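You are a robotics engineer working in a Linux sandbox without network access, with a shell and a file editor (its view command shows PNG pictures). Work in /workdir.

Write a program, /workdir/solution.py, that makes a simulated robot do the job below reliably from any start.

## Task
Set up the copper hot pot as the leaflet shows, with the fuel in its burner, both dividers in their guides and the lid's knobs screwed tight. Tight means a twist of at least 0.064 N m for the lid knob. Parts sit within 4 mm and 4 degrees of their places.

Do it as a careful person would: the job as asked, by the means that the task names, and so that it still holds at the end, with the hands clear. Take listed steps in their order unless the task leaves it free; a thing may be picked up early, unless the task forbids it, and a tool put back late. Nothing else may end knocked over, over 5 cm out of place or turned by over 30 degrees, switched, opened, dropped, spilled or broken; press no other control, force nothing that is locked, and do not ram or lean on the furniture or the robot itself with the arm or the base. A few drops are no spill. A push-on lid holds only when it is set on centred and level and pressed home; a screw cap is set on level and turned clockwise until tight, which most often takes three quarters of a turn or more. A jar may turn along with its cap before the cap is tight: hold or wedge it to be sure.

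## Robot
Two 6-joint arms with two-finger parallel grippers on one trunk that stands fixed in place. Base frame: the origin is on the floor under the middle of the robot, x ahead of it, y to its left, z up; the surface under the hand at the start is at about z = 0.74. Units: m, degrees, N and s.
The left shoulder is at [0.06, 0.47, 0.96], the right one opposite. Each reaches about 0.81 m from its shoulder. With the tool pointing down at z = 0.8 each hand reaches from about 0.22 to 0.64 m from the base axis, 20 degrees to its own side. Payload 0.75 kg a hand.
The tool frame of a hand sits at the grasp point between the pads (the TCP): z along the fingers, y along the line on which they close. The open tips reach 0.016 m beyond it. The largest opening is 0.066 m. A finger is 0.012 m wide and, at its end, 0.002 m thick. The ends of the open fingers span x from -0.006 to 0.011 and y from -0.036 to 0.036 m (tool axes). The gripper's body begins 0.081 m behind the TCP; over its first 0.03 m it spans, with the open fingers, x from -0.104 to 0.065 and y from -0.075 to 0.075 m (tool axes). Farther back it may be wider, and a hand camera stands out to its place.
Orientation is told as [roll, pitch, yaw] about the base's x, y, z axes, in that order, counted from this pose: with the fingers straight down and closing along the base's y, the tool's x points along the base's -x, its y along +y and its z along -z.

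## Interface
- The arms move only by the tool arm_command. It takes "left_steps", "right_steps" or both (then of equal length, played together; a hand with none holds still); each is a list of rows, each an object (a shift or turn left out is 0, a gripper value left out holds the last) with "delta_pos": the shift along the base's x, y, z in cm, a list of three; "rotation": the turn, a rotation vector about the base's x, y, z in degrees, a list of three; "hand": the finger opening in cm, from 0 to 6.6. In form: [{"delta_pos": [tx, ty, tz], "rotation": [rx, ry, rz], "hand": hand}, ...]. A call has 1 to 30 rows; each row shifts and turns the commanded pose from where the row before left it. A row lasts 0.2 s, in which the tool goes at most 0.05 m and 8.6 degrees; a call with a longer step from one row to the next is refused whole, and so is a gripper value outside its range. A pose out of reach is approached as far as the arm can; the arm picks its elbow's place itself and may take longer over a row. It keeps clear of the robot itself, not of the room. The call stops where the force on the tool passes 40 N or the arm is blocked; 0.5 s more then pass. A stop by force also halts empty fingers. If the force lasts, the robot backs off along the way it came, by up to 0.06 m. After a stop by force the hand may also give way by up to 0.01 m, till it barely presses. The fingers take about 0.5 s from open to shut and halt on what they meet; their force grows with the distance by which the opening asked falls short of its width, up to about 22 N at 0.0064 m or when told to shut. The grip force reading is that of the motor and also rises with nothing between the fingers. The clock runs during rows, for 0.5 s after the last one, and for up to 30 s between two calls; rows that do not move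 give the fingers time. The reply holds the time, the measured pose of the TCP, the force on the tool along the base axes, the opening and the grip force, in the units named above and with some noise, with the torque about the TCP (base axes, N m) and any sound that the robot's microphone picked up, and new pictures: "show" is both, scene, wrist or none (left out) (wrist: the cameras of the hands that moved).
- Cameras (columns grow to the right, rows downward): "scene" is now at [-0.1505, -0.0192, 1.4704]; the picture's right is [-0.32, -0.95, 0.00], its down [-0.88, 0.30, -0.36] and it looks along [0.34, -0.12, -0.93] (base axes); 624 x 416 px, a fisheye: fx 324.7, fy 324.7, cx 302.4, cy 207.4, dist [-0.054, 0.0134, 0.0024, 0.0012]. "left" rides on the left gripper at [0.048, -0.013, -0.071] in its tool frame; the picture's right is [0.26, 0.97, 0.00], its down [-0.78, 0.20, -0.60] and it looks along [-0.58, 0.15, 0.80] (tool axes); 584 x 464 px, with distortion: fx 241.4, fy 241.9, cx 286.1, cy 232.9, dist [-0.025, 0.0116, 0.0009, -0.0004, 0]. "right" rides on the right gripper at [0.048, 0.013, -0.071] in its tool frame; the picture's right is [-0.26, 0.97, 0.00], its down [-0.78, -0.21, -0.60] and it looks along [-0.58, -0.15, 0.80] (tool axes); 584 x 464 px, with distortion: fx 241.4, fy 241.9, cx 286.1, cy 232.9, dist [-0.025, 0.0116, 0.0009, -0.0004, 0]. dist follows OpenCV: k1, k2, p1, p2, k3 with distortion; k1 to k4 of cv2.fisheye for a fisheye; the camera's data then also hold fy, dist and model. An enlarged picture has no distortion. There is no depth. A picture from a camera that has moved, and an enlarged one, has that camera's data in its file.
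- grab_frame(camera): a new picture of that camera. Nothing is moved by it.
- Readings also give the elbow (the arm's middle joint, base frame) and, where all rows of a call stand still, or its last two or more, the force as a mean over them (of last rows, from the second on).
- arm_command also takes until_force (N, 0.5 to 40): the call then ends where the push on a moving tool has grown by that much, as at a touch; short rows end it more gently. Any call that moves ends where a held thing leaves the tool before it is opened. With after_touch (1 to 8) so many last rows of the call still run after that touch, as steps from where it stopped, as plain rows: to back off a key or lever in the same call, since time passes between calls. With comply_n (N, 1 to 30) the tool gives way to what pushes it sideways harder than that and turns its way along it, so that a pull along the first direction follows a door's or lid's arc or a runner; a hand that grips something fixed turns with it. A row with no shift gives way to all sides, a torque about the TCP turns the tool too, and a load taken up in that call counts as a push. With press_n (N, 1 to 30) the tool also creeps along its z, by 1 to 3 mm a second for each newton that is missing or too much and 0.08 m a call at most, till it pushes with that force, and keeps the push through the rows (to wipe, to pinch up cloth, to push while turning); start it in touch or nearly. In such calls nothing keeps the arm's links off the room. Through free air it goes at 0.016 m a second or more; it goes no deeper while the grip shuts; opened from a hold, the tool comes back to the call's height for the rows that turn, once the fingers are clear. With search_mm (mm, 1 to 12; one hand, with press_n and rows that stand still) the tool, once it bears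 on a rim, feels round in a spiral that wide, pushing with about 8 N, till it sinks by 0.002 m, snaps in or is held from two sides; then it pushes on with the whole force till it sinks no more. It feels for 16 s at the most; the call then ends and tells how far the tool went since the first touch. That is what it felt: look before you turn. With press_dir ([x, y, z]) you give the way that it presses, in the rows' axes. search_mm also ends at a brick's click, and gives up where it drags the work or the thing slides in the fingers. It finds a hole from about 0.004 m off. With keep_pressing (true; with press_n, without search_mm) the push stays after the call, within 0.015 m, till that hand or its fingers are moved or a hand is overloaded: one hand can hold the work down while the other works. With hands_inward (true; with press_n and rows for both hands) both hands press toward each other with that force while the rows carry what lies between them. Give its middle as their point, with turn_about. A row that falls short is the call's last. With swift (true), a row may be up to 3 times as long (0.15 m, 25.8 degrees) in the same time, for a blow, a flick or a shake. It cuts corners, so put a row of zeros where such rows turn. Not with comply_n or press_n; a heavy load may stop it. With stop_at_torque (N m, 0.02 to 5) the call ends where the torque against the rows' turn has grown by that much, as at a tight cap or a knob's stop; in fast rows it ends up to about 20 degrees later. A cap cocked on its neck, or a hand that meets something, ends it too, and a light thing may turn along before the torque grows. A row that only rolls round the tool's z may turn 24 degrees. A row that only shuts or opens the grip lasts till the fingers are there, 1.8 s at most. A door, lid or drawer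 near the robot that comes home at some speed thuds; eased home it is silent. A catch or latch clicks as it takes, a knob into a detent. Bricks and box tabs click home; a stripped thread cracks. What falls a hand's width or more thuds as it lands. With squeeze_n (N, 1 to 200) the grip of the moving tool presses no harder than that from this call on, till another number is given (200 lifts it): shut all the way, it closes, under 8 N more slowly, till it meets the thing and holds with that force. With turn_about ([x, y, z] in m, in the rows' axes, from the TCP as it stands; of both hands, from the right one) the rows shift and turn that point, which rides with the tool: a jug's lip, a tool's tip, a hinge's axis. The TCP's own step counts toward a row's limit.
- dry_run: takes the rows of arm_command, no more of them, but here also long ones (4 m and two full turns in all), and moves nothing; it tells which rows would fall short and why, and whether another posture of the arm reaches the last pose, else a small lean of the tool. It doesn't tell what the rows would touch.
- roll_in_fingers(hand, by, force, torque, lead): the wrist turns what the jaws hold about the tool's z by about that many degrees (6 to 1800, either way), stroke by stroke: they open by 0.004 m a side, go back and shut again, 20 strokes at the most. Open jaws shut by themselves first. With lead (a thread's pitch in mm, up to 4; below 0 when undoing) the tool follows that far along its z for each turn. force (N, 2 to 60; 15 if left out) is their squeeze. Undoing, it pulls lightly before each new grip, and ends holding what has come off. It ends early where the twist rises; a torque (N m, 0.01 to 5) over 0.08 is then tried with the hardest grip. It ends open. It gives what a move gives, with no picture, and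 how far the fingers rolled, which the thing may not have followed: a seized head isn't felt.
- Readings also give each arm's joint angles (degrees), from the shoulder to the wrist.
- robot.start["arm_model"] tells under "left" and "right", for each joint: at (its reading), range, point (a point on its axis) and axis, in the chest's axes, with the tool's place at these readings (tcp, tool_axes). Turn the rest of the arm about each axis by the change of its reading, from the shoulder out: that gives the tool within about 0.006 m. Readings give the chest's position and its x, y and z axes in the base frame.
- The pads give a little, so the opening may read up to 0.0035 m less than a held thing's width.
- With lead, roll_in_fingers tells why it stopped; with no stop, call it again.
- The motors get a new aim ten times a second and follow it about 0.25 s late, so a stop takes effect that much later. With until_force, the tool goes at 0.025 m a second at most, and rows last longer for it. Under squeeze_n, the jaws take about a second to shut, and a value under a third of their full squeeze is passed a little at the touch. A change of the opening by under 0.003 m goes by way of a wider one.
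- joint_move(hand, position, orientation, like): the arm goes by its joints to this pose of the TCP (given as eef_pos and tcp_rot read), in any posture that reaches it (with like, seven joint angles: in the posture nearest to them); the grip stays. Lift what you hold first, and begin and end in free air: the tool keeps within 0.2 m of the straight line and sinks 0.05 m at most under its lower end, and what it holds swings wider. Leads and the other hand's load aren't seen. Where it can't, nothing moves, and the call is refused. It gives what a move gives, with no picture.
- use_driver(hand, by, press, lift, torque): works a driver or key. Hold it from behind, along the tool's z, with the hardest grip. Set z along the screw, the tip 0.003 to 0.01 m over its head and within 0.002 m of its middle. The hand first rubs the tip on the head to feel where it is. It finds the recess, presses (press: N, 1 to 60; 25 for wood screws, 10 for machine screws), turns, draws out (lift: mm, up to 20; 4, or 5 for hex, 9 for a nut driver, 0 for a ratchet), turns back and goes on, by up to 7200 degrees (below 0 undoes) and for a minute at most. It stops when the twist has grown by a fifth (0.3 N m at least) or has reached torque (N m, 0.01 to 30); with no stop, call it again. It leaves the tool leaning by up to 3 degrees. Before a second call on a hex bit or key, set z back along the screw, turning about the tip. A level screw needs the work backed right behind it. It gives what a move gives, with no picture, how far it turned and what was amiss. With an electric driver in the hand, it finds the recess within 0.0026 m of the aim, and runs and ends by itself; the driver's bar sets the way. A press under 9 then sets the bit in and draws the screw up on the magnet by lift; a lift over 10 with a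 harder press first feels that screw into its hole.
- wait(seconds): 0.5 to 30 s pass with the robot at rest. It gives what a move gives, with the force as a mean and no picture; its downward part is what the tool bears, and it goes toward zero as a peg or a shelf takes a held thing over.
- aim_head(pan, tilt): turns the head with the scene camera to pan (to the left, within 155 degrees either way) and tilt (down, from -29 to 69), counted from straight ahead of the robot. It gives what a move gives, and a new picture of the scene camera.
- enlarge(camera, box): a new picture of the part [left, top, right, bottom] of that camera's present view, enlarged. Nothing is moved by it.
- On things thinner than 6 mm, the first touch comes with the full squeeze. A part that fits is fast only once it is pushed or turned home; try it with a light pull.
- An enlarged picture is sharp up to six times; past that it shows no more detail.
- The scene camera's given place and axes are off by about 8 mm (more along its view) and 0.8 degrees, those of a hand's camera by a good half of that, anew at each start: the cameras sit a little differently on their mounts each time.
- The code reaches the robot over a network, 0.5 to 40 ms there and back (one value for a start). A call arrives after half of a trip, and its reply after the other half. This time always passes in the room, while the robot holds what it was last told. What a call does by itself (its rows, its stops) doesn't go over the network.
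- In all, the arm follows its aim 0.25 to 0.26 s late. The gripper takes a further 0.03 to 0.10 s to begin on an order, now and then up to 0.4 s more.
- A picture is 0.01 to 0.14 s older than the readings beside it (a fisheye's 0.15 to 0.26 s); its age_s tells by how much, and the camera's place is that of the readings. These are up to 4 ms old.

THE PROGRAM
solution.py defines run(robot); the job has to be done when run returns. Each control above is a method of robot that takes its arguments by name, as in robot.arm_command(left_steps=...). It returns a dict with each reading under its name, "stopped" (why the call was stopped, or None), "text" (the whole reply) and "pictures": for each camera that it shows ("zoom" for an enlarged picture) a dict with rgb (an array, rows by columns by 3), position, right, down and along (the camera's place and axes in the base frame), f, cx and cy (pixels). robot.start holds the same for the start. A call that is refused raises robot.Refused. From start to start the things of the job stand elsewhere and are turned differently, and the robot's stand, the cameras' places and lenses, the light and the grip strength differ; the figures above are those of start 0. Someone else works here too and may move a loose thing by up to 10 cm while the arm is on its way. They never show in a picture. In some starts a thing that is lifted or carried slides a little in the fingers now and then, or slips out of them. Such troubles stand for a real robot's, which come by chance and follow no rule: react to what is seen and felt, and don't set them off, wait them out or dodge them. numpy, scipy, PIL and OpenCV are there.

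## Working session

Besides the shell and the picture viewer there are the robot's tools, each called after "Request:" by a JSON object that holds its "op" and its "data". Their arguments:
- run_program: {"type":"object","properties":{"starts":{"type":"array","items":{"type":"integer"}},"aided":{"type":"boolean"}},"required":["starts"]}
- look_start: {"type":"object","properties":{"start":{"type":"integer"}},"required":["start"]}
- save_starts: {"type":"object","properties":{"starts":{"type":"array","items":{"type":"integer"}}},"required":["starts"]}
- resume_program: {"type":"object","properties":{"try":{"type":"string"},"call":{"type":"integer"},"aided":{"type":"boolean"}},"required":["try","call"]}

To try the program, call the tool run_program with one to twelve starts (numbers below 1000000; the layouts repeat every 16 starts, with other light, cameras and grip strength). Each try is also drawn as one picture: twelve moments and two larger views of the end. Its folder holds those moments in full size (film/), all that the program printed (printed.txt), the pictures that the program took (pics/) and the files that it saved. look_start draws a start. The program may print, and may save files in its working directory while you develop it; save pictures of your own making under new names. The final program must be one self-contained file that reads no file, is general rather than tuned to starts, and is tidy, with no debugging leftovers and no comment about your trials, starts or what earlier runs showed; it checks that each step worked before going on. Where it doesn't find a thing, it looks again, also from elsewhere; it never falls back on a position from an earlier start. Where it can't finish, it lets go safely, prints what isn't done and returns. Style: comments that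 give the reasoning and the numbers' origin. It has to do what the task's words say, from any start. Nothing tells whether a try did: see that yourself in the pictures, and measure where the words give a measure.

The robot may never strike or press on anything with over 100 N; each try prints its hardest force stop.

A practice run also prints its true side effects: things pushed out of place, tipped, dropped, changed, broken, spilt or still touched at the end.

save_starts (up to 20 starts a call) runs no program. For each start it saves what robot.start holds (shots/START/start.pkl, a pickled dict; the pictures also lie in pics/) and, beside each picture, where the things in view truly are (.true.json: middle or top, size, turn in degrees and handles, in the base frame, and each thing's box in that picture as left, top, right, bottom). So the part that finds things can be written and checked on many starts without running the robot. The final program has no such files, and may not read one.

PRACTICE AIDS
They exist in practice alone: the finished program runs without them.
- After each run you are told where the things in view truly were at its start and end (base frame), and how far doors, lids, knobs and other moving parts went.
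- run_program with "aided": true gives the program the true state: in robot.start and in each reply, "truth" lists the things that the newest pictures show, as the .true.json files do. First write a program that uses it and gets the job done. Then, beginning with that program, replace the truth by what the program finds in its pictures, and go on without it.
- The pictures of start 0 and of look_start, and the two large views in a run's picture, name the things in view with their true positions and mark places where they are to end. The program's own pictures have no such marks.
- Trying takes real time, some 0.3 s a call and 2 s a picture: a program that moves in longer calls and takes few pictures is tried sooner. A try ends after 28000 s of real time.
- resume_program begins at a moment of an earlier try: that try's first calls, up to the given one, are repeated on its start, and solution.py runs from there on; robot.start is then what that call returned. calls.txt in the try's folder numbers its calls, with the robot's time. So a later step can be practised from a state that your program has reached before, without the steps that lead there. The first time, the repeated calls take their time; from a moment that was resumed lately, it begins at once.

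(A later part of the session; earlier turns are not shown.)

```bash
cd /workdir; wc -l src/*.py dev/*.py; ls runs | tail -30
```

```text
    91 src/10_geometry.py
   162 src/20_solids.py
   132 src/25_parts.py
   265 src/30_vision.py
   168 src/35_finding.py
   319 src/40_arm.py
   371 src/50_table.py
   142 src/60_planning.py
   286 src/70_handling.py
   343 src/80_job.py
    29 dev/an1.py
    13 dev/an2.py
    55 dev/ba.py
    23 dev/ba2.py
    26 dev/backproj.py
    20 dev/colstat.py
     9 dev/ed.py
    54 dev/exp011.py
    61 dev/fing.py
    16 dev/fit_fittings.py
    30 dev/fit_fittings2.py
    31 dev/guess.py
   125 dev/harness.py
    25 dev/hough.py
    16 dev/hough2.py
    32 dev/kinfit.py
    44 dev/layouts.py
    16 dev/lib.py
    27 dev/plot.py
    23 dev/ringstat.py
    35 dev/rp.py
    50 dev/shapes.py
    12 dev/show.py
     2 dev/solution_dev.py
    15 dev/sv.py
    15 dev/t_div.py
    17 dev/t_find.py
    33 dev/t_flow.py
    17 dev/t_plan.py
    22 dev/t_survey.py
    13 dev/tr.py
    56 dev/x0.py
  3241 total
015_start28
015_start29
015_start30
016_start0
016_start5
017_start0
018_start0
019_start0
019_start2
019_start5
020_start0
020_start2
020_start5
021_start0
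021_start2
021_start5
022_start0
023_start0
024_start33
024_start34
024_start35
024_start36
024_start37
024_start38
024_start39
024_start40
024_start41
024_start42
024_start43
024_start44
```

```bash
cd /workdir; cat src/10_geometry.py src/25_parts.py
```

```text
import contextlib
import functools
import itertools

import cv2
import numpy as np
from scipy import ndimage
from scipy.spatial import ConvexHull
from scipy.spatial.transform import Rotation

MM = 1e-3
DEG = np.pi / 180
UP = np.array([0.0, 0.0, 1.0])


# ---------------------------------------------------------------- poses

def rot(vector):
    return cv2.Rodrigues(np.asarray(vector, float))[0]


def rot_y(angle):
    c, s = np.cos(angle), np.sin(angle)
    return np.array([[c, 0, s], [0, 1, 0], [-s, 0, c]])


def rot_z(angle):
    c, s = np.cos(angle), np.sin(angle)
    return np.array([[c, -s, 0], [s, c, 0], [0, 0, 1]])


def pose(position, axes=None):
    T = np.eye(4)
    T[:3, 3] = position
    if axes is not None:
        T[:3, :3] = axes
    return T


def inverse(T):
    return pose(-T[:3, 3] @ T[:3, :3], T[:3, :3].T)


def apply(T, points):
    return np.asarray(points) @ T[:3, :3].T + T[:3, 3]


def shifted(T, shift):
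    return pose(T[:3, 3] + shift, T[:3, :3])


def nudged(T, twist):
    """T shifted by twist[:3] and turned about its own origin by twist[3:], in outer axes."""
    return pose(T[:3, 3] + twist[:3], rot(twist[3:]) @ T[:3, :3])


def twist_between(A, B):
    """The twist that nudges A onto B."""
    turn = Rotation.from_matrix(B[:3, :3] @ A[:3, :3].T).as_rotvec()
    return np.concatenate([B[:3, 3] - A[:3, 3], turn])


def yaw_of(T):
    return np.arctan2(T[1, 0] - T[0, 1], T[0, 0] + T[1, 1])


def tilt_of(T):
    return np.arccos(np.clip(T[2, 2], -1, 1))


def wrapped(angle, period=2 * np.pi):
    return (angle + period / 2) % period - period / 2


def length(vectors):
    return np.sqrt(np.einsum("...i,...i", vectors, vectors))


def unit(vectors):
    return vectors / (length(vectors)[..., None] + 1e-12)


def aligned(T, axis, wanted, pivot=(0, 0, 0)):
    """T turned the shortest way, about its point `pivot`, so that its `axis` points along `wanted`."""
    now = T[:3, :3] @ axis
    cross = np.cross(now, wanted)
    axes = rot(unit(cross) * np.arctan2(length(cross), now @ wanted)) @ T[:3, :3]
    return pose(apply(T, pivot) - axes @ pivot, axes)


TURNS = [pose(0, rot_z(a * DEG)) for a in range(0, 360, 15)]


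# ---------------------------------------------------------------- the things of the job
# Shapes in mm, measured from close-up pictures; z counts from each part's foot.

TABLE = 0.74            # the map is laid so that the table top has this height
TRAY_FLOOR = 5 * MM
WIDE_OPEN = 66 * MM
TIGHT = 0.064           # N m, as the task asks


class Kind:
    """A sort of part.

    grip: where the fingertips go, closing along the part's y; width: the opening that holds it;
    seat: its foot's place on the part `on`; depth: how far it slides in to get there;
    play: how far off it may be and still slide in, by the chamfers;
    drop: how far over its seat it is let go, where the fingers cannot follow it;
    lean: how far the fingers may lean from its axis, in degrees;
    is_round: turning it about its axis changes nothing; weight: in N, where the arm feels it.
    """

    def __init__(self, name, colour, solids, grip=(0, 0, 0), width=0, on=None, seat=(0, 0, 0), depth=0,
                 play=4, drop=0, lean=60, is_round=True, weight=0.0):
        self.name, self.colour, self.solids, self.on = name, colour, solids, on
        self.grip, self.width = np.array(grip) * MM, width * MM
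        self.seat, self.depth, self.play, self.drop = np.array(seat) * MM, depth * MM, play * MM, drop * MM
        self.lean, self.is_round, self.weight = lean, is_round, weight
        self.opening = min(self.width + 13 * MM, WIDE_OPEN)
        self.skin = np.vstack([solid.skin(9 * MM) for solid in solids])
        self.height, self.radius = self.skin[:, 2].max(), length(self.skin[:, :2]).max()
        self.middle = self.height / 2 * UP
        self.span = length(self.skin - self.middle).max() + 3 * MM

    def fine_skin(self):
        return np.vstack([solid.skin(2 * MM) for solid in self.solids])


def pot_fittings():
    """Both handles, and the ribs that guide the dividers."""
    for s in (-1, 1):
        yield Rod((97.4 * s, -10, 44), (97.4 * s, 10, 44), 2.35)
        for t in (-1, 1):
            yield Rod((81 * s, 17 * t, 44), (91 * s, 17 * t, 44), 2.35)
            yield Rod((26.5 * s, 4 * t, 49.9), (32 * s, 4 * t, 49.9), 1.0)
            yield Rod((71 * s, 4 * t, 49.9), (76.5 * s, 4 * t, 49.9), 1.0)


BASE = Kind("base", "brass", [Lathe(
    (0, 0), (80, 0), (80, 6, "o"), (60.5, 6, "o"), (60.5, 14, "^"), (59, 14), (56, 11), (56, 6, "o"),
    (31.5, 6, "o"), (31.5, 14, "^"), (30, 14), (27, 11), (27, 6, "o"), (0, 6))],
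    grip=(0, 58.2, 7), width=3.5, weight=9.0)
CUP = Kind("burner cup", "steel", [Lathe(
    (0, 0), (24.5, 0), (26, 1.5, "o|"), (26, 28, "o"), (23.3, 28, "o"), (22.5, 27), (22.5, 5, "o"), (0, 5))],
    grip=(0, 0, 16), width=51, on=BASE, seat=(0, 0, 6), depth=8)
FUEL = Kind("fuel tablet", "pink", [Lathe(
    (0, 0), (18.5, 0), (20, 1.5, "o|"), (20, 18.5, "o"), (18.5, 20), (0, 20))],
    grip=(0, 0, 13), width=38.5, on=CUP, seat=(0, 0, 4), depth=24, play=3, drop=14)
RING = Kind("flame ring", "steel", [Lathe(
    (28.5, 0), (30, 0, "o|"), (30, 10, "o"), (16.5, 10, "o|"), (16.5, 22, "^"), (13, 22, "o"), (13, 7, "o"),
    (27, 7, "o"), (27, 1.5))],
    grip=(0, 0, 13.5), width=32, on=CUP, seat=(0, 0, 21), depth=7, play=2.5)
STAND = Kind("pot stand", "brass", [Lathe((52, 0, "o"), (55, 0, "o|"), (55, 66, "o"), (52.2, 66, "o"))],
             grip=(0, 53.5, 47), width=2.6, on=BASE, seat=(0, 0, 6), depth=8, lean=10, weight=1.0)
POT = Kind("pot", "copper", [Lathe(
    (46, 0), (48, 0), (51, 3), (51, 7), (69, 7, "o"), (75, 12, "o"), (80.1, 20.1, "o|"), (80.1, 55.5),
    (81.4, 57.2, "o"), (80.3, 58.6, "o"), (77.1, 58.3, "o"), (77.1, 19.5), (70.8, 11, "o"), (26, 11, "o|"),
    (26, 68.3, "|"), (21, 103), (24.6, 104), (24.6, 106.5, "o"), (21, 106.5, "|"), (21, 116.5),
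    (19.7, 118.5, "o"), (17.9, 118.5, "o"), (23, 68), (23, 7), (46, 7)), *pot_fittings()],
    grip=(0, 0, 95), width=48.5, on=STAND, seat=(0, 0, 59), depth=7, lean=20, is_round=False, weight=5.0)
DIVIDER = Kind("divider", "steel", [Prism(*(
    [(-16.5, y, 0), (16.5, y, 0), (24.4, y, 9), (24.4, y, 39.6), (-24.4, y, 39.6), (-24.4, y, 9)]
    for y in (-1.75, 1.75)), shows="first second")],
    grip=(0, 0, 27), width=3, on=POT, seat=(51.5, 0, 11), depth=37, play=1.6, is_round=False)
LID = Kind("lid", "copper", [Lathe(
    (71, 0), (74, 0, "o"), (76, 2), (76, 6), (82, 6), (82, 8.3, "o"), (73, 16.1, "o"), (30, 16.1, "o|"),
    (30, 30, "o"), (27, 30, "o"), (27, 14.8, "o"), (29, 13), (71, 13))]
    + [Lathe((0, 16), (2.5, 16.5, "|"), (2.5, 24, "o"), (1.8, 26), (0, 27), y=y) for y in (-56.7, 56.7)],
    grip=(0, 0, 19.5), width=59.5, on=POT, seat=(0, 0, 52), depth=6, play=2.5, is_round=False, weight=2.3)
KNOB = Kind("lid knob", "black", [Lathe(
    (3, 0, "o"), (8.9, 0, "o|"), (8.9, 11), (12.2, 14.2, "o|"), (12.2, 24, "o"), (10, 26.6), (0, 26.6),
    (0, 12), (3, 12))],
    grip=(0, 0, 15), width=23.5, on=LID, seat=(0, 56.7, 16), depth=11, play=2)
PIPE = Kind("chimney pipe", "copper", [Lathe(
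    (23.5, 0), (25, 0, "o|"), (25, 50, "o"), (22.6, 50, "o"), (22, 49), (22, 1.5))],
    grip=(0, 0, 32), width=49, on=POT, seat=(0, 0, 106.5), depth=12)
CAP = Kind("chimney cap", "brass", [Lathe(
    (0, 0), (19, 0, "o"), (21, 2, "|"), (21, 7), (26, 7), (26, 9.5, "o"), (7, 13.5, "o|"), (7, 26, "o"),
    (5, 28), (0, 28))],
    grip=(0, 0, 16.5), width=12.5, on=PIPE, seat=(0, 0, 43), depth=7)
LEAFLET_ORDER = (BASE, CUP, FUEL, RING, STAND, POT, DIVIDER, DIVIDER, LID, KNOB, KNOB, PIPE, CAP)


def tray_rim():
    for s in (-1, 1):
        yield block(0, 11, (163 * s, 167 * s, -154, 154))
        yield block(0, 11, (-167, 167, 150 * s, 154 * s))
        yield Rod((167.7 * s, -145, 11.5), (167.7 * s, 145, 11.5))
        yield Rod((-158, 154.7 * s, 11.5), (158, 154.7 * s, 11.5))


TRAY_HALF = np.array([168, 155]) * MM
TRAY = Kind("tray", "green", [block(0, 4.5, (-166, 166, -153, 153)), *tray_rim()], is_round=False)
RACK = Kind("divider rack", "wood", [block(0, 12, (-45, 45, -35, 35), shows="second")], is_round=False)
RACK_SLOTS = [pose([x * MM, 0, 0], rot_z(90 * DEG)) for x in (-28, 28)]
LEAFLET = Kind("leaflet", "paper", [
    block(0, 265, (0, 193, -209, 209), (187, 193, -209, 209)), Rod((-1, -210, 3), (-1, 210, 3)),
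    Rod((-1, -210, 3), (92, -210, 134)), Rod((-1, 210, 3), (92, 210, 134))], is_round=False)


class Part(Body):
    def __init__(self, kind, T):
        super().__init__(T, kind.solids, kind.middle, kind.span)
        self.kind = kind
        self.anchor = T         # where it was last measured with care; later fits start from this
        self.seated = False     # it is in its place in the hot pot
        self.tight = False      # a knob is screwed down
        self.doubtful = False   # it needs a close look
        self.lost = False       # it needs a search
        self.steps = self.failures = 0

    @property
    def done(self):
        return self.seated and (self.tight or self.kind is not KNOB)

    def put(self, T):
        self.T = self.anchor = T


PLATE = Part(Kind("front of the plate that the arms stand on", "black", [block(0, 30, (-88, 0, -620, 620))]),
             pose([0.178, 0, 0.805]))
```

```bash
cd /workdir; cat src/40_arm.py
```

```text
# ---------------------------------------------------------------- the arms

FINGERS_DOWN = np.diag([-1.0, 1.0, -1.0])    # tool axes at roll = pitch = yaw = 0
TIP = np.array([3.7, 0.0, 16.0]) * MM        # the point between the fingertips, in tool axes
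TIP_HALF_WIDTH = 4.9 * MM
JOINT_LOW = np.array([-150, -60, 16, -80, 18, -168]) * DEG         # inside the stops, and clear of
JOINT_HIGH = np.array([150, 76, 150, 80, 120, 168]) * DEG          # a straight elbow or wrist
LEAST_BEND = 11 * DEG
GIVE = 5 * DEG
TWIST_UNITS = np.array([MM] * 3 + [DEG] * 3)


def tool_pose(tips, yaw, tilt=0.0):
    """The tool with its fingertips at `tips`, pointing down and by `tilt` toward `yaw`."""
    return pose(tips, rot_z(yaw) @ rot_y(-tilt) @ FINGERS_DOWN) @ pose(-TIP)


@functools.lru_cache(None)
def finger_blocks(opening_mm, pad=0.0):
    """The two wedge-shaped fingers, grown by `pad` mm."""
    half, blocks = opening_mm / 2, []
    for s in (-1, 1):
        root = (-27 - pad, 27 + pad, s * (half + 6 - pad), s * (half + 31 + pad))
        end = (-1.2 - pad, 8.6 + pad, s * (half - 0.4 * pad), s * (half + 2 + pad))
        blocks += [block(-52, 16 + pad, root, end), block(-72, -44, root)]
    return blocks


def fingertip_lines(opening):
    """The fingertips' outline as the hand's own camera sees it."""
    half, lines = opening / MM / 2, []
    for s in (-1, 1):
        lines += [Rod((8.8, s * (half + 2.4), 15), (13.1, s * (half + 11.3), -6)),
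                  Rod((-1.55, s * (half + 0.1), 15), (-9.0, s * (half + 2.1), -6)),
                  Rod((0.3, s * half, 16), (7.1, s * half, 16))]
    return lines


HAND_BLOCKS = [block(-98, -72, (-22, 20, -75, 75)),        # rail
               block(-215, -84, (-40, 32, -30, 30)),       # motors and wrist
               block(-136, -92, (-108, -40, -24, 24))]     # bracket opposite the camera
CAMERA_BLOCK = block(-92, -70, (20, 64, -25, 25))

HAND_SKIN = np.vstack([solid.skin(14 * MM) for solid in HAND_BLOCKS + [CAMERA_BLOCK]])
FOREARM_SKIN = block(-300, 25, (-30, 30, -35, 35)).skin(25 * MM)    # from the wrist, z away from the elbow


@functools.lru_cache(None)
def finger_skin(opening_mm):
    points = np.vstack([solid.skin(5 * MM) for solid in finger_blocks(opening_mm)])
    return points[(points[:, 2] > -15 * MM) | (np.arange(len(points)) % 4 == 0)]


class Trouble(Exception):
    """A step did not work out."""


class Arm:
    """One arm: where its hand truly is, and how to get it somewhere in spite of friction."""

    # Expected sizes of the errors of the readings: joint zeros, gravity sag and gear error
    # (degrees), then shift (mm) and turn (degrees) of the shoulder and of the tool.
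    ERROR_SIZES = np.array([1, 1, 1, 3, 3, 2] + [0, 1, 1, 1, 1, 0] + [0.4] * 6
                           + [8, 8, 8, 0.6, 0.6, 0.6] + [1, 1, 3, 0.5, 0.5, 1], float)

    def __init__(self, robot, side):
        self.robot, self.side = robot, side
        model = robot.start["arm_model"][side]
        points = np.array(model["point"])
        self.shoulder = points[1] + robot.start["chest position"]
        self.links = length(np.diff([points[1], points[3], points[5], model["tcp"]], axis=0))
        self.hand = Body(np.eye(4), middle=(0, 0, -0.1), span=0.17)
        self.errors, self.unknown, self.sightings = np.zeros(len(self.ERROR_SIZES)), np.eye(len(self.ERROR_SIZES)), []
        self.fix, self.fixed_at = np.zeros(6), np.zeros(6)
        self.held, self.hold, self.picked_at, self.load = None, None, None, 0.0
        self.note(robot.start)
        self.aim, self.aim_is_exact, self.bias = self.q.copy(), False, np.zeros(6)
        self.mount = self.camera_mount(robot.start["pictures"][side])
        self.sign = np.sign(self.shoulder[1])
        # At rest the hand is high and far out, where it hides nothing from the head's camera.
        self.rest = self.backward(tool_pose([0.30, 0.58 * self.sign, 1.0], 24 * DEG * self.sign))

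    def camera_mount(self, picture):
        """Where the camera truly sits on the hand, from the way it sees the fingertips."""
        told = inverse(self.forward(self.q)) @ told_pose(picture)
        tips, camera = Body(np.eye(4), fingertip_lines(self.opening)), Body(told)
        view, fits = View(picture, camera, np.eye(4)), []
        for depth in np.arange(-8, 9, 4) * MM:
            camera.T = start = told @ pose(depth * UP)
            outline = Outline(view, tips, gap=2)
            for shift in likely_shifts([outline], 40, 2):
                camera.T = start @ pose([*(-shift * length(TIP - camera.at) / view.focal), 0])
                fit_poses([(view, tips)], [Belief(camera, spread(6, 0.5), told)], slacks=(5, 3, 1.5, 1))
                fits.append((Outline(view, tips, gap=2).match(), camera.T))
        match, T = max(fits, key=lambda fit: fit[0])
        return T if match > 0.45 else told

    # -- kinematics

    def forward(self, q):
        """The tool's pose as read at joint angles q."""
        upper = rot_z(q[0]) @ rot_y(q[1])
        fore = upper @ rot_y(q[2])
        tool = fore @ rot_z(q[3]) @ rot_y(q[4]) @ rot_z(q[5])
        return pose(self.shoulder + self.links @ [upper[:, 2], fore[:, 2], tool[:, 2]], tool)

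    def backward(self, T, least_bend=0.0):
        """The elbow-up joint angles at which the tool reads T; a stretched arm if too far."""
        upper, fore, _ = self.links
        wrist = self.wrist(T)
        bend = np.arccos(np.clip((wrist @ wrist - upper ** 2 - fore ** 2) / (2 * upper * fore), -1, 1))
        bend = max(bend, least_bend)
        swing = np.arctan2(wrist[1], wrist[0])
        lean = (np.arctan2(length(wrist[:2]), wrist[2])
                - np.arctan2(fore * np.sin(bend), upper + fore * np.cos(bend)))
        W = (rot_z(swing) @ rot_y(lean + bend)).T @ T[:3, :3]
        return np.array([swing, lean, bend, np.arctan2(W[1, 2], W[0, 2]),
                         np.arccos(np.clip(W[2, 2], -1, 1)), np.arctan2(W[2, 1], -W[2, 0])])

    def gravity(self, q):
        """The arm's own weight on each joint; 1 is a typical load."""
        fore = rot_y(q[1] + q[2])
        pointing = (fore @ rot_z(q[3]) @ rot_y(q[4]))[:, 2]
        elbow = self.links[0] * np.sin(q[1])
        beyond = self.links[1] * fore[0, 2] + 0.1 * pointing[0]
        droop = np.array([-pointing[1], pointing[0], 0])
        return np.array([0, (elbow + 0.7 * beyond) / 0.42, beyond / 0.3, droop @ fore[:, 2],
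                         droop @ (fore @ rot_z(q[3]))[:, 1], 0])

    def modelled(self, q, errors):
        zero, sag, gear, shoulder, tool = errors.reshape(5, 6)
        T = shifted(self.forward(q + (zero + sag * self.gravity(q) + gear * q) * DEG), -self.shoulder)
        return (nudged(pose(self.shoulder), shoulder * TWIST_UNITS) @ T
                @ nudged(np.eye(4), tool * TWIST_UNITS))

    def true_pose(self, q):
        """The model, plus what it missed at the last look; that counts only near that posture."""
        away = (q - self.fixed_at) / (np.array([25, 35, 50, 60, 60, 90]) * DEG)
        return nudged(self.modelled(q, self.errors), self.fix * np.exp(-(away @ away) ** 2))

    def wrist(self, T):
        return T[:3, 3] - self.links[2] * T[:3, 2] - self.shoulder

    def nearest_joints(self, T, rounds=3, give=GIVE):
        """The joint readings that put the hand truly at T. Where the arm is too short for that,
        the fingers lean outward by up to `give`, and beyond that it falls short."""
        q = self.backward(T, LEAST_BEND)
        for _ in range(rounds):
            read = self.forward(q) @ inverse(self.true_pose(q)) @ T
            wrist = self.wrist(read)
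            missing = length(wrist) - self.links[:2].sum() * np.cos(JOINT_LOW[2] / 2 + DEG)
            if missing > 0:
                lever = np.cross(read[:3, 2], unit(wrist)) * (self.links[2] + TIP[2])
                lean = unit(lever) * min(missing / length(lever), give)
                read = nudged(read @ pose(TIP), np.r_[0, 0, 0, lean]) @ pose(-TIP)
            q = self.backward(read, LEAST_BEND)
        return q

    def strain(self, T, give=0.0):
        """How awkward it is to hold the hand at T: 1 near a joint's limit, infinite past it."""
        if length(self.wrist(T)) > self.links[:2].sum() + 0.04:
            return np.inf
        q = self.nearest_joints(T, 1, give)
        room = np.minimum(q - JOINT_LOW, JOINT_HIGH - q) / (np.array([10, 10, 22, 70, 30, 110]) * DEG)
        return np.inf if room.min() < 0 else float((np.clip(1 - room, 0, 1) ** 2).sum())

    def error_slopes(self):
        now = self.modelled(self.q, self.errors)
        return np.array([twist_between(now, self.modelled(self.q, self.errors + 0.01 * step))
                         for step in np.diag(self.ERROR_SIZES)]).T / 0.01

    def doubt(self):
        """The covariance of the hand's pose before a look: from what is not yet learnt, and from
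        what the model leaves out, which is about 1.5 mm and half a degree."""
        slopes = self.error_slopes()
        return slopes @ self.unknown @ slopes.T + spread(1.5 + 0.2 * self.load, 0.6)

    def learn(self, covariance):
        """Take in that the hand was seen at hand.T, and refit the errors of the readings."""
        whiten = np.linalg.inv(np.linalg.cholesky(covariance + spread(0.7, 0.2)))
        if self.load < 2:
            older = [s for s in self.sightings if np.abs(s[0] - self.q).max() > 3 * DEG]
            self.sightings = older[-50:] + [(self.q, self.hand.T, whiten, whiten @ self.error_slopes())]
            for _ in range(3):
                normal = np.eye(len(self.errors))
                pull = -self.errors / np.maximum(self.ERROR_SIZES, 1e-9)
                for q, T, scale, rows in self.sightings:
                    miss = scale @ twist_between(self.modelled(q, self.errors), T)
                    weight = 1 / np.sqrt(1 + miss @ miss / 12)    # one bad look must not spoil it
                    normal += weight * rows.T @ rows
                    pull += weight * rows.T @ miss
                self.unknown = np.linalg.inv(normal)
                self.errors = self.errors + self.ERROR_SIZES * (self.unknown @ pull)
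        self.fix = twist_between(self.modelled(self.q, self.errors), self.hand.T)
        self.fixed_at = self.q

    @property
    def is_resting(self):
        return np.abs(self.q - self.rest).max() < 8 * DEG

    def bearing(self, point):
        return np.arctan2(point[1] - self.shoulder[1], point[0] - self.shoulder[0])

    # -- moving

    def note(self, reply):
        self.reply = reply
        axes = Rotation.from_euler("xyz", reply[self.side + "_tcp_rot"], degrees=True).as_matrix()
        self.q = self.backward(pose(reply[self.side + "_eef_pos"], axes @ FINGERS_DOWN))
        self.opening = reply[self.side + "_opening"]
        self.hand.T = self.true_pose(self.q)
        self.hand.solids = finger_blocks(round(self.opening / MM), 1.5) + HAND_BLOCKS
        if self.held is not None:
            self.held.T = self.hand.T @ self.hold

    def sag(self, q):
        """How far the middle of each joint's dead band lies beyond its aim. The shoulder gives way
        to the arm's weight by 1.75 degrees, and to a load by 0.29 more for each N m."""
        reach = length((self.forward(q)[:3, 3] - self.shoulder)[:2])
        shoulder = 1.75 * self.gravity(q)[1] + 0.29 * self.load * reach
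        return np.array([0, shoulder, 0.03 * self.load, 0, 0.2, 0]) * DEG + self.bias

    def stiction(self, q):
        """Half the width of each joint's dead band."""
        return np.array([0.15, 0.35 + 0.9 * self.gravity(q)[1] + 0.03 * self.load, 0.3, 0.2, 0.22, 0.22]) * DEG

    def jump(self, q):
        """Go by the joints through free air. Rows count from the last aim, so this is the way
        to get to know that exactly."""
        T = self.forward(q)
        angles = Rotation.from_matrix(T[:3, :3] @ FINGERS_DOWN).as_euler("xyz", degrees=True)
        try:
            self.note(self.robot.joint_move(hand=self.side, position=T[:3, 3].tolist(), orientation=angles.tolist(),
                                            like=list(self.reply[self.side + "_joint angles"])))
            self.aim, self.aim_is_exact = q.copy(), True
        except self.robot.Refused:
            self.play([q])

    def play(self, aims, opening=None, **options):
        """Send joint aims as rows, one each or more where a row would be too long.
        The fingers move in the last two."""
        rows = []
        for aim in aims:
            step = twist_between(self.forward(self.aim), self.forward(aim))
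            count = int(max(length(step[:3]) / 0.049, length(step[3:]) / (8.4 * DEG))) + 1
            rows += [{"delta_pos": (step[:3] * 100 / count).tolist(), "rotation": (step[3:] / DEG / count).tolist()}
                     for _ in range(count)]
            self.aim = aim
        for row in rows[-2:] if opening is not None else ():
            row["hand"] = float(np.clip(opening * 100, 0, 6.6))
        for first in range(0, len(rows), 30):
            steps = {self.side + "_steps": rows[first:first + 30]}
            self.note(self.robot.arm_command(**steps, **options))
            if stopped := self.reply["stopped"]:
                self.aim, self.aim_is_exact = self.q.copy(), False
                if self.held or "left the tool" not in stopped:
                    raise Trouble(f"the {self.side} arm was {stopped}")
                # An empty hand that brushed a part and left it may simply go on.
                return self.play(aims[int(length(np.array(aims) - self.q).argmin()):], opening, **options)

    def glide(self, *poses, step=8 * MM, opening=None, touching=False):
        """Go straight from pose to pose; it ends within 1 to 3 mm of the last.

        Each joint's aim leads it by its dead band, and is then relaxed to the band's middle.
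        What is missed in free air is allowed for from then on.
        """
        path = [self.q]
        for start, end in zip((self.hand.T,) + poses, poses):
            twist = twist_between(start, end)
            count = int(max(length(twist[:3]) / step, length(twist[3:]) / (8 * DEG))) + 1
            path += [self.nearest_joints(nudged(start, twist * k / count)) for k in range(1, count + 1)]
        aims = [q - self.sag(q) + np.clip((q - before) / (0.02 * DEG), -1, 1) * self.stiction(q)
                for before, q in zip(path, path[1:])]
        self.play(aims + [aims[-1], path[-1] - self.sag(path[-1])], opening)
        if not touching:
            self.bias = np.clip(self.bias + np.clip(0.5 * (self.q - path[-1]), -0.4 * DEG, 0.4 * DEG), -1.5 * DEG, 1.5 * DEG)

    def settle(self, T, across=0.5, up=1.2, turn=1.0, point=TIP, pulses=12):
        """Bring `point` of the tool to where T has it, within so many mm and degrees.

        A steady push makes a joint stick and then jump. So each joint gets a pulse of one row
        to the edge of its dead band and is relaxed to the middle again, where it does not creep.
        It gives up where something is in the way.
        """
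        goal, band = T @ pose(point), self.stiction(self.q)
        for pulse in range(pulses + 1):
            now = self.hand.T @ pose(point)
            miss = twist_between(now, goal)
            if (length(miss[:2]) < across * MM and abs(miss[2]) < up * MM
                    and length(miss[3:]) < turn * DEG):
                return True
            slopes = np.array([twist_between(now, self.true_pose(self.q + 1e-5 * e) @ pose(point))
                               for e in np.eye(6)]).T / 1e-5
            lag = self.aim + self.sag(self.q) - self.q
            if pulse == pulses or length(slopes[:3] @ (lag - np.clip(lag, -1.5 * band, 1.5 * band))) > 7 * MM:
                return False
            weight = 2 / (np.array([across, across, up, turn, turn, turn]) * TWIST_UNITS)
            freedom = np.array([1, 1, 2, 2, 2, 4]) * DEG
            for _ in range(2):
                system = np.vstack([slopes * weight[:, None], np.diag(1 / freedom)])
                step = np.linalg.lstsq(system, np.r_[miss * weight, np.zeros(6)], rcond=None)[0]
                if abs(miss[2]) < 0.8 * up * MM and abs(step[1]) < 0.15 * DEG:
                    freedom[1] /= 300    # the shoulder is the coarsest: leave it alone if possible
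            middle = self.aim + 0.85 * step
            self.play([middle + np.clip(step / (0.04 * DEG), -1, 1) * band, middle])

    def view(self):
        """A picture from the hand, taken at rest along with new readings."""
        self.play([self.aim], show="wrist")
        return View(self.reply["pictures"][self.side], self.hand, self.mount)

    def relax(self):
        """Aim at where the arm is, so that it pushes on nothing."""
        self.play([self.q - self.sag(self.q)])

    def grip(self, opening, rows=2, **options):
        self.play([self.aim] * rows, opening, **options)
```

```bash
cd /workdir; cat src/70_handling.py
```

```text
# ---------------------------------------------------------------- picking and placing

STROKE = 70 * DEG    # the fingers have this much room to turn a knob beside the chimney


class Goal:
    """A pose for a part: on the table, or riding on the part `parent`.
    depth, play and drop are as for a Kind."""

    def __init__(self, T, parent=None, free=True, depth=0.0, play=6 * MM, drop=0.0):
        self.parent, self.depth, self.play, self.drop = parent, depth, play, drop
        self.free = free    # the part may be turned any way about its axis
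        self.local = inverse(parent.T) @ T if parent else T

    @property
    def T(self):
        return self.parent.T @ self.local if self.parent else self.local


def way_out(part, tool):
    """The direction in which open fingers slide off a part, and how far it is till they are clear."""
    out = unit(UP - tool[:3, 1] * tool[2, 1])
    return out, ((apply(part.T, part.kind.skin) - apply(tool, TIP)) @ out).max()


class Hands:
    """The arms at work. Every approach is made in stages, with a look after each."""

    def __init__(self, table):
        self.table, self.arms = table, table.arms

    def go(self, arm, goal, opening=None):
        """Take the hand to `goal`, or to as low over it as is safe, and set the fingers there."""
        poses = route(arm, self.table, goal, max(arm.opening, opening or 0))
        arm.glide(*poses, step=(26 if arm.held else 40) * MM, opening=opening)

    def rest(self, but=None):
        for arm in self.arms:
            if arm is not but and not arm.is_resting:
                self.go(arm, arm.true_pose(arm.rest))
                if not arm.aim_is_exact:
                    arm.jump(arm.rest)

    def travel(self, arm, goal, opening=None):
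        self.rest(but=arm)
        self.go(arm, goal, opening)

    def calibrate(self, arm):
        """Look at the table from five postures, to learn the errors of the arm's readings."""
        for x, y, z, yaw, tilt in ((0.30, 0.40, 0.96, -10, -10), (0.36, 0.30, 0.94, -70, -10),
                                   (0.33, 0.10, 0.92, -10, 0), (0.38, 0.04, 0.92, -50, 20),
                                   (0.38, 0.20, 0.94, 50, 0)):
            self.travel(arm, tool_pose([x, y * arm.sign, z], yaw * arm.sign * DEG, tilt * DEG))
            self.table.look(arm)
        if len(arm.sightings) < 3:
            raise Trouble(f"the {arm.side} hand's camera does not recognise the table")

    def inspect(self, part):
        """Measure a part with a hand's camera and the head's together. It is lost unless both show it."""
        part.doubtful, part.lost = False, True
        arm, T = viewpoint(self.arms, self.table, part)
        part.lost = False
        self.travel(arm, T, WIDE_OPEN)
        views = self.table.look(arm, part, with_head=True, doubtful=True)
        outlines = outlines_of([(view, part) for view in views], self.table.screens)
        part.lost = matched(outlines) < SEEN - 0.04 or any(len(o) > 25 and o.match() < GONE for o in outlines)
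        part.put(part.T)

    def reach_round(self, arm, part, grasp):
        """Bring the open fingers round a part."""
        table = self.table
        out, top = way_out(part, part.T @ grasp)

        def over(height):
            return shifted(part.T @ grasp, height * out)

        self.travel(arm, over(top + 35 * MM), part.kind.opening)
        table.make_sure(part, table.look(arm, part))
        arm.glide(over(top + 7 * MM))
        table.make_sure(part, table.look(arm, part))
        arm.settle(over(top + 6 * MM), across=1, up=3, turn=1.5)
        arm.glide(over(1.5 * MM), step=4 * MM)
        table.look(arm, part)
        arm.settle(over(0), across=0.7, up=0.9, turn=0.8)
        if length(apply(arm.hand.T, TIP) - apply(over(0), TIP)) > 3.5 * MM:
            raise Trouble(f"the fingers do not get round the {part.kind.name}")

    def take_hold(self, arm, part, grasp):
        kind = part.kind
        part.doubtful = True    # until it has been set down and looked at
        self.reach_round(arm, part, grasp)
        arm.grip(0, squeeze_n=200)
        if abs(arm.opening - kind.width) > min(3 * MM, 0.6 * kind.width):
            arm.grip(kind.opening)
            raise Trouble(f"the fingers missed the {kind.name}")
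        hold = inverse(arm.hand.T) @ part.T
        arm.held, arm.hold = part, shifted(hold, -apply(hold @ grasp, TIP) * [0, 1, 0])    # the pads centre it
        part.seated = False

    def holds(self, arm):
        return arm.opening > 0.4 * arm.held.kind.width

    def check_hold(self, arm):
        if not self.holds(arm):
            raise Trouble(f"the {arm.held.kind.name} has slipped out of the fingers")

    def pick(self, arm, part, grasp):
        self.take_hold(arm, part, grasp)
        arm.load, arm.picked_at = part.kind.weight, arm.hand.T
        arm.glide(shifted(arm.hand.T, 20 * MM * UP), step=4 * MM)
        self.check_hold(arm)
        self.table.look(arm)

    def let_go(self, arm):
        """Take the strain off the arm, open the fingers and draw them up past the part."""
        part = arm.held
        arm.held, arm.load = None, 0.0
        arm.relax()
        arm.grip(part.kind.opening)
        out, top = way_out(part, arm.hand.T)
        arm.glide(shifted(arm.hand.T, (top + 15 * MM) * out), step=5 * MM)

    def touch_down(self, arm, T):
        """Lower the hand to T, and on in steps of 3 mm (about 3 N) till it no longer follows."""
        for beyond in (1.5, 4.5, 7.5):
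            before = arm.hand.at[2]
            arm.glide(shifted(T, -beyond * MM * UP), step=2.5 * MM, touching=True)
            behind = (arm.hand.at[2] - T[2, 3]) / MM + beyond
            if behind > 6 or (behind > 2.5 and before - arm.hand.at[2] < 1.2 * MM):
                break

    def best_turn(self, arm, relief, goal):
        """The easiest turn in which the held part can be set down at a goal, or None."""
        turns = TURNS if goal.free else TURNS[::12]
        T = shifted(goal.T, (goal.drop + 2 * MM) * UP)
        prices = [effort(arm, relief, arm.held.kind, T @ turn, inverse(arm.hold), GIVE / 2) for turn in turns]
        return turns[int(np.argmin(prices))] if min(prices) < np.inf else None

    def lower(self, arm, goal):
        """Carry the held part to a goal and lower it in; the fingers keep their hold."""
        part, table = arm.held, self.table
        kind, depth, play = part.kind, goal.depth, goal.play
        turn = self.best_turn(arm, Relief(table.obstacles(but=part)), goal)
        if turn is None:
            raise Trouble(f"the {kind.name} cannot be set down as it is held")

        def over(height, aside=0.0):
            return shifted(goal.T @ pose([0, aside, 0]) @ turn @ inverse(arm.hold), height * UP)

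        def look():
            self.check_hold(arm)
            table.look(arm, goal.parent, with_head=goal.parent is not None)

        def line_up(height, aside=0.0):
            arm.glide(over(height, aside), step=5 * MM)
            for _ in range(4):
                look()
                miss = twist_between(part.T, over(height, aside) @ arm.hold)
                if length(miss[:2]) < play / 3 and length(miss[3:5 if goal.free else 6]) < 1.3 * DEG:
                    break
                arm.settle(over(height, aside), play / 4 / MM, up=1.5, turn=0.8, point=arm.hold[:3, 3], pulses=8)

        self.travel(arm, over(depth + 15 * MM))
        look()
        if kind is LID and goal.parent:    # its collar passes the chimney's bead from 42 to 23 mm up
            line_up(47 * MM)
            line_up(33 * MM)
        for aside in (0, 0, 0.7 * play, -0.7 * play):
            line_up(depth + 3.5 * MM, aside)
            entered = max(depth - 8 * MM, goal.drop)
            if entered > 5 * MM:    # a deep seat is tried with its first stretch
                arm.glide(over(entered, aside), step=2 * MM, touching=True)
            else:
                self.touch_down(arm, over(0, aside))
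            look()
            if part.at[2] - goal.T[2, 3] < depth - 3.5 * MM or not depth:
                break
        else:
            raise Trouble(f"the {kind.name} does not go in")
        if entered > 5 * MM and not goal.drop:
            self.touch_down(arm, over(0, aside))

    def place(self, arm, goal):
        part = arm.held
        self.lower(arm, goal)
        self.let_go(arm)
        upright = aligned(part.T, UP, goal.T[:3, 2])
        part.put(shifted(upright, (goal.T[2, 3] - part.at[2]) * UP))

    def put_back(self, arm):
        """Set a part down where it was taken from, however it now hangs in the fingers."""
        part = arm.held
        was, now = (apply(T, part.kind.skin)[:, 2].min() for T in (part.anchor, arm.picked_at @ arm.hold))
        T = shifted(arm.picked_at, max(was - now, 0) * UP)
        self.travel(arm, shifted(T, 15 * MM * UP))
        arm.glide(shifted(T, 5 * MM * UP), step=5 * MM)
        self.touch_down(arm, T)
        self.let_go(arm)

    def drag(self, arm, part, grasp, shift):
        """Pull a heavy part over the table. The soft arm trails, so it is sent on by as much."""
        self.take_hold(arm, part, grasp)
        end, lead = shifted(arm.hand.T, shift), 0.0
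        try:
            for _ in range(4):
                arm.glide(shifted(end, min(lead, 25 * MM) * unit(shift)), step=4 * MM, touching=True)
                behind = (end[:3, 3] - arm.hand.at) @ unit(shift)
                if behind < 3 * MM:
                    break
                lead += 0.7 * behind
        finally:
            part.put(pose(self.table.floor_at(part.at), rot_z(yaw_of(part.T))))
            self.let_go(arm)

    # -- the knobs

    def reach_knob(self, knob):
        """Bring a hand round a knob on its stud, with the wrist's axis on the knob's and the
        fingers closing past the chimney, not toward it."""
        out = knob.at - self.table.part(LID).at
        knob.put(pose(knob.at, rot_z(np.arctan2(out[1], out[0]))))
        relief = Relief(self.table.obstacles(but=knob))
        # The tips go 7 mm over the lid, so that the wide part of the pads meets the knob's head.
        ways = [turn @ pose((7 * MM + TIP[2]) * UP, FINGERS_DOWN) for turn in TURNS[::12]]

        def price(arm, way):
            ends = [knob.T @ way @ pose(0, rot_z(side * STROKE / 2)) for side in (-1, 1)]
            blocked = relief.lifts(arm_skin(arm, knob.T @ way))[0] > 0
            return np.inf if blocked else sum(arm.strain(T, GIVE / 2) for T in ends)

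        arm, grasp = min(itertools.product(self.arms, ways), key=lambda option: price(*option))
        if price(arm, grasp) == np.inf:
            raise Trouble("no hand can get at the lid knob from above")
        self.reach_round(arm, knob, grasp)
        return arm

    def leave_knob(self, arm):
        arm.grip(KNOB.opening)
        arm.glide(shifted(arm.hand.T, 30 * MM * UP), step=5 * MM)

    def screw(self, knob):
        """Turn a knob clockwise, stroke by stroke.

        It runs down in three turns under a light grip, which leaves the lid in peace. Then the full
        grip is used: it slips at about 0.15 N m, which is tight and does the thread no harm.
        The wrist's friction is learnt while the knob runs free, and taken off the twist.
        """
        arm = self.reach_knob(knob)
        roll = STROKE * np.eye(6)[5]
        first = arm.aim - roll / 2

        def stroke(squeeze, pieces):
            arm.play([first])
            arm.grip(0, rows=1, squeeze_n=squeeze)
            twists = []
            for _ in range(pieces):
                arm.play([arm.aim + roll / pieces])
                twists.append(-np.dot(arm.reply[arm.side + "_torque"], arm.hand.T[:3, 2]))
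            missed = abs(arm.opening - KNOB.width) > 3 * MM
            arm.grip(KNOB.width + 7 * MM, rows=1)
            if missed:
                raise Trouble("the fingers came off the lid knob")
            return np.mean(twists[pieces // 4:])

        arm.grip(KNOB.width + 7 * MM, rows=1)
        friction = np.mean([stroke(4, 1) for _ in range(16)][:13])
        twists = [stroke(22, 7) - friction]
        while len(twists) < 14 and not (len(twists) > 1 and min(twists[-2:]) > 1.2 * TIGHT):
            twists.append(stroke(22, 7) - friction)
        arm.play([first + roll / 2])
        arm.grip(0, squeeze_n=8)    # this brings the lid back to where it was
        self.leave_knob(arm)
        if np.mean(twists[-2:]) < TIGHT:
            raise Trouble("the lid knob does not get tight")

    def push_knob(self, knob, shift):
        """Turn the lid by one of its knobs."""
        arm = self.reach_knob(knob)
        arm.grip(0, squeeze_n=8)
        end = shifted(arm.hand.T, shift)
        arm.glide(end, step=MM, touching=True)
        arm.settle(end, across=0.5, up=3, turn=2, pulses=6)
        arm.relax()
        self.leave_knob(arm)
```

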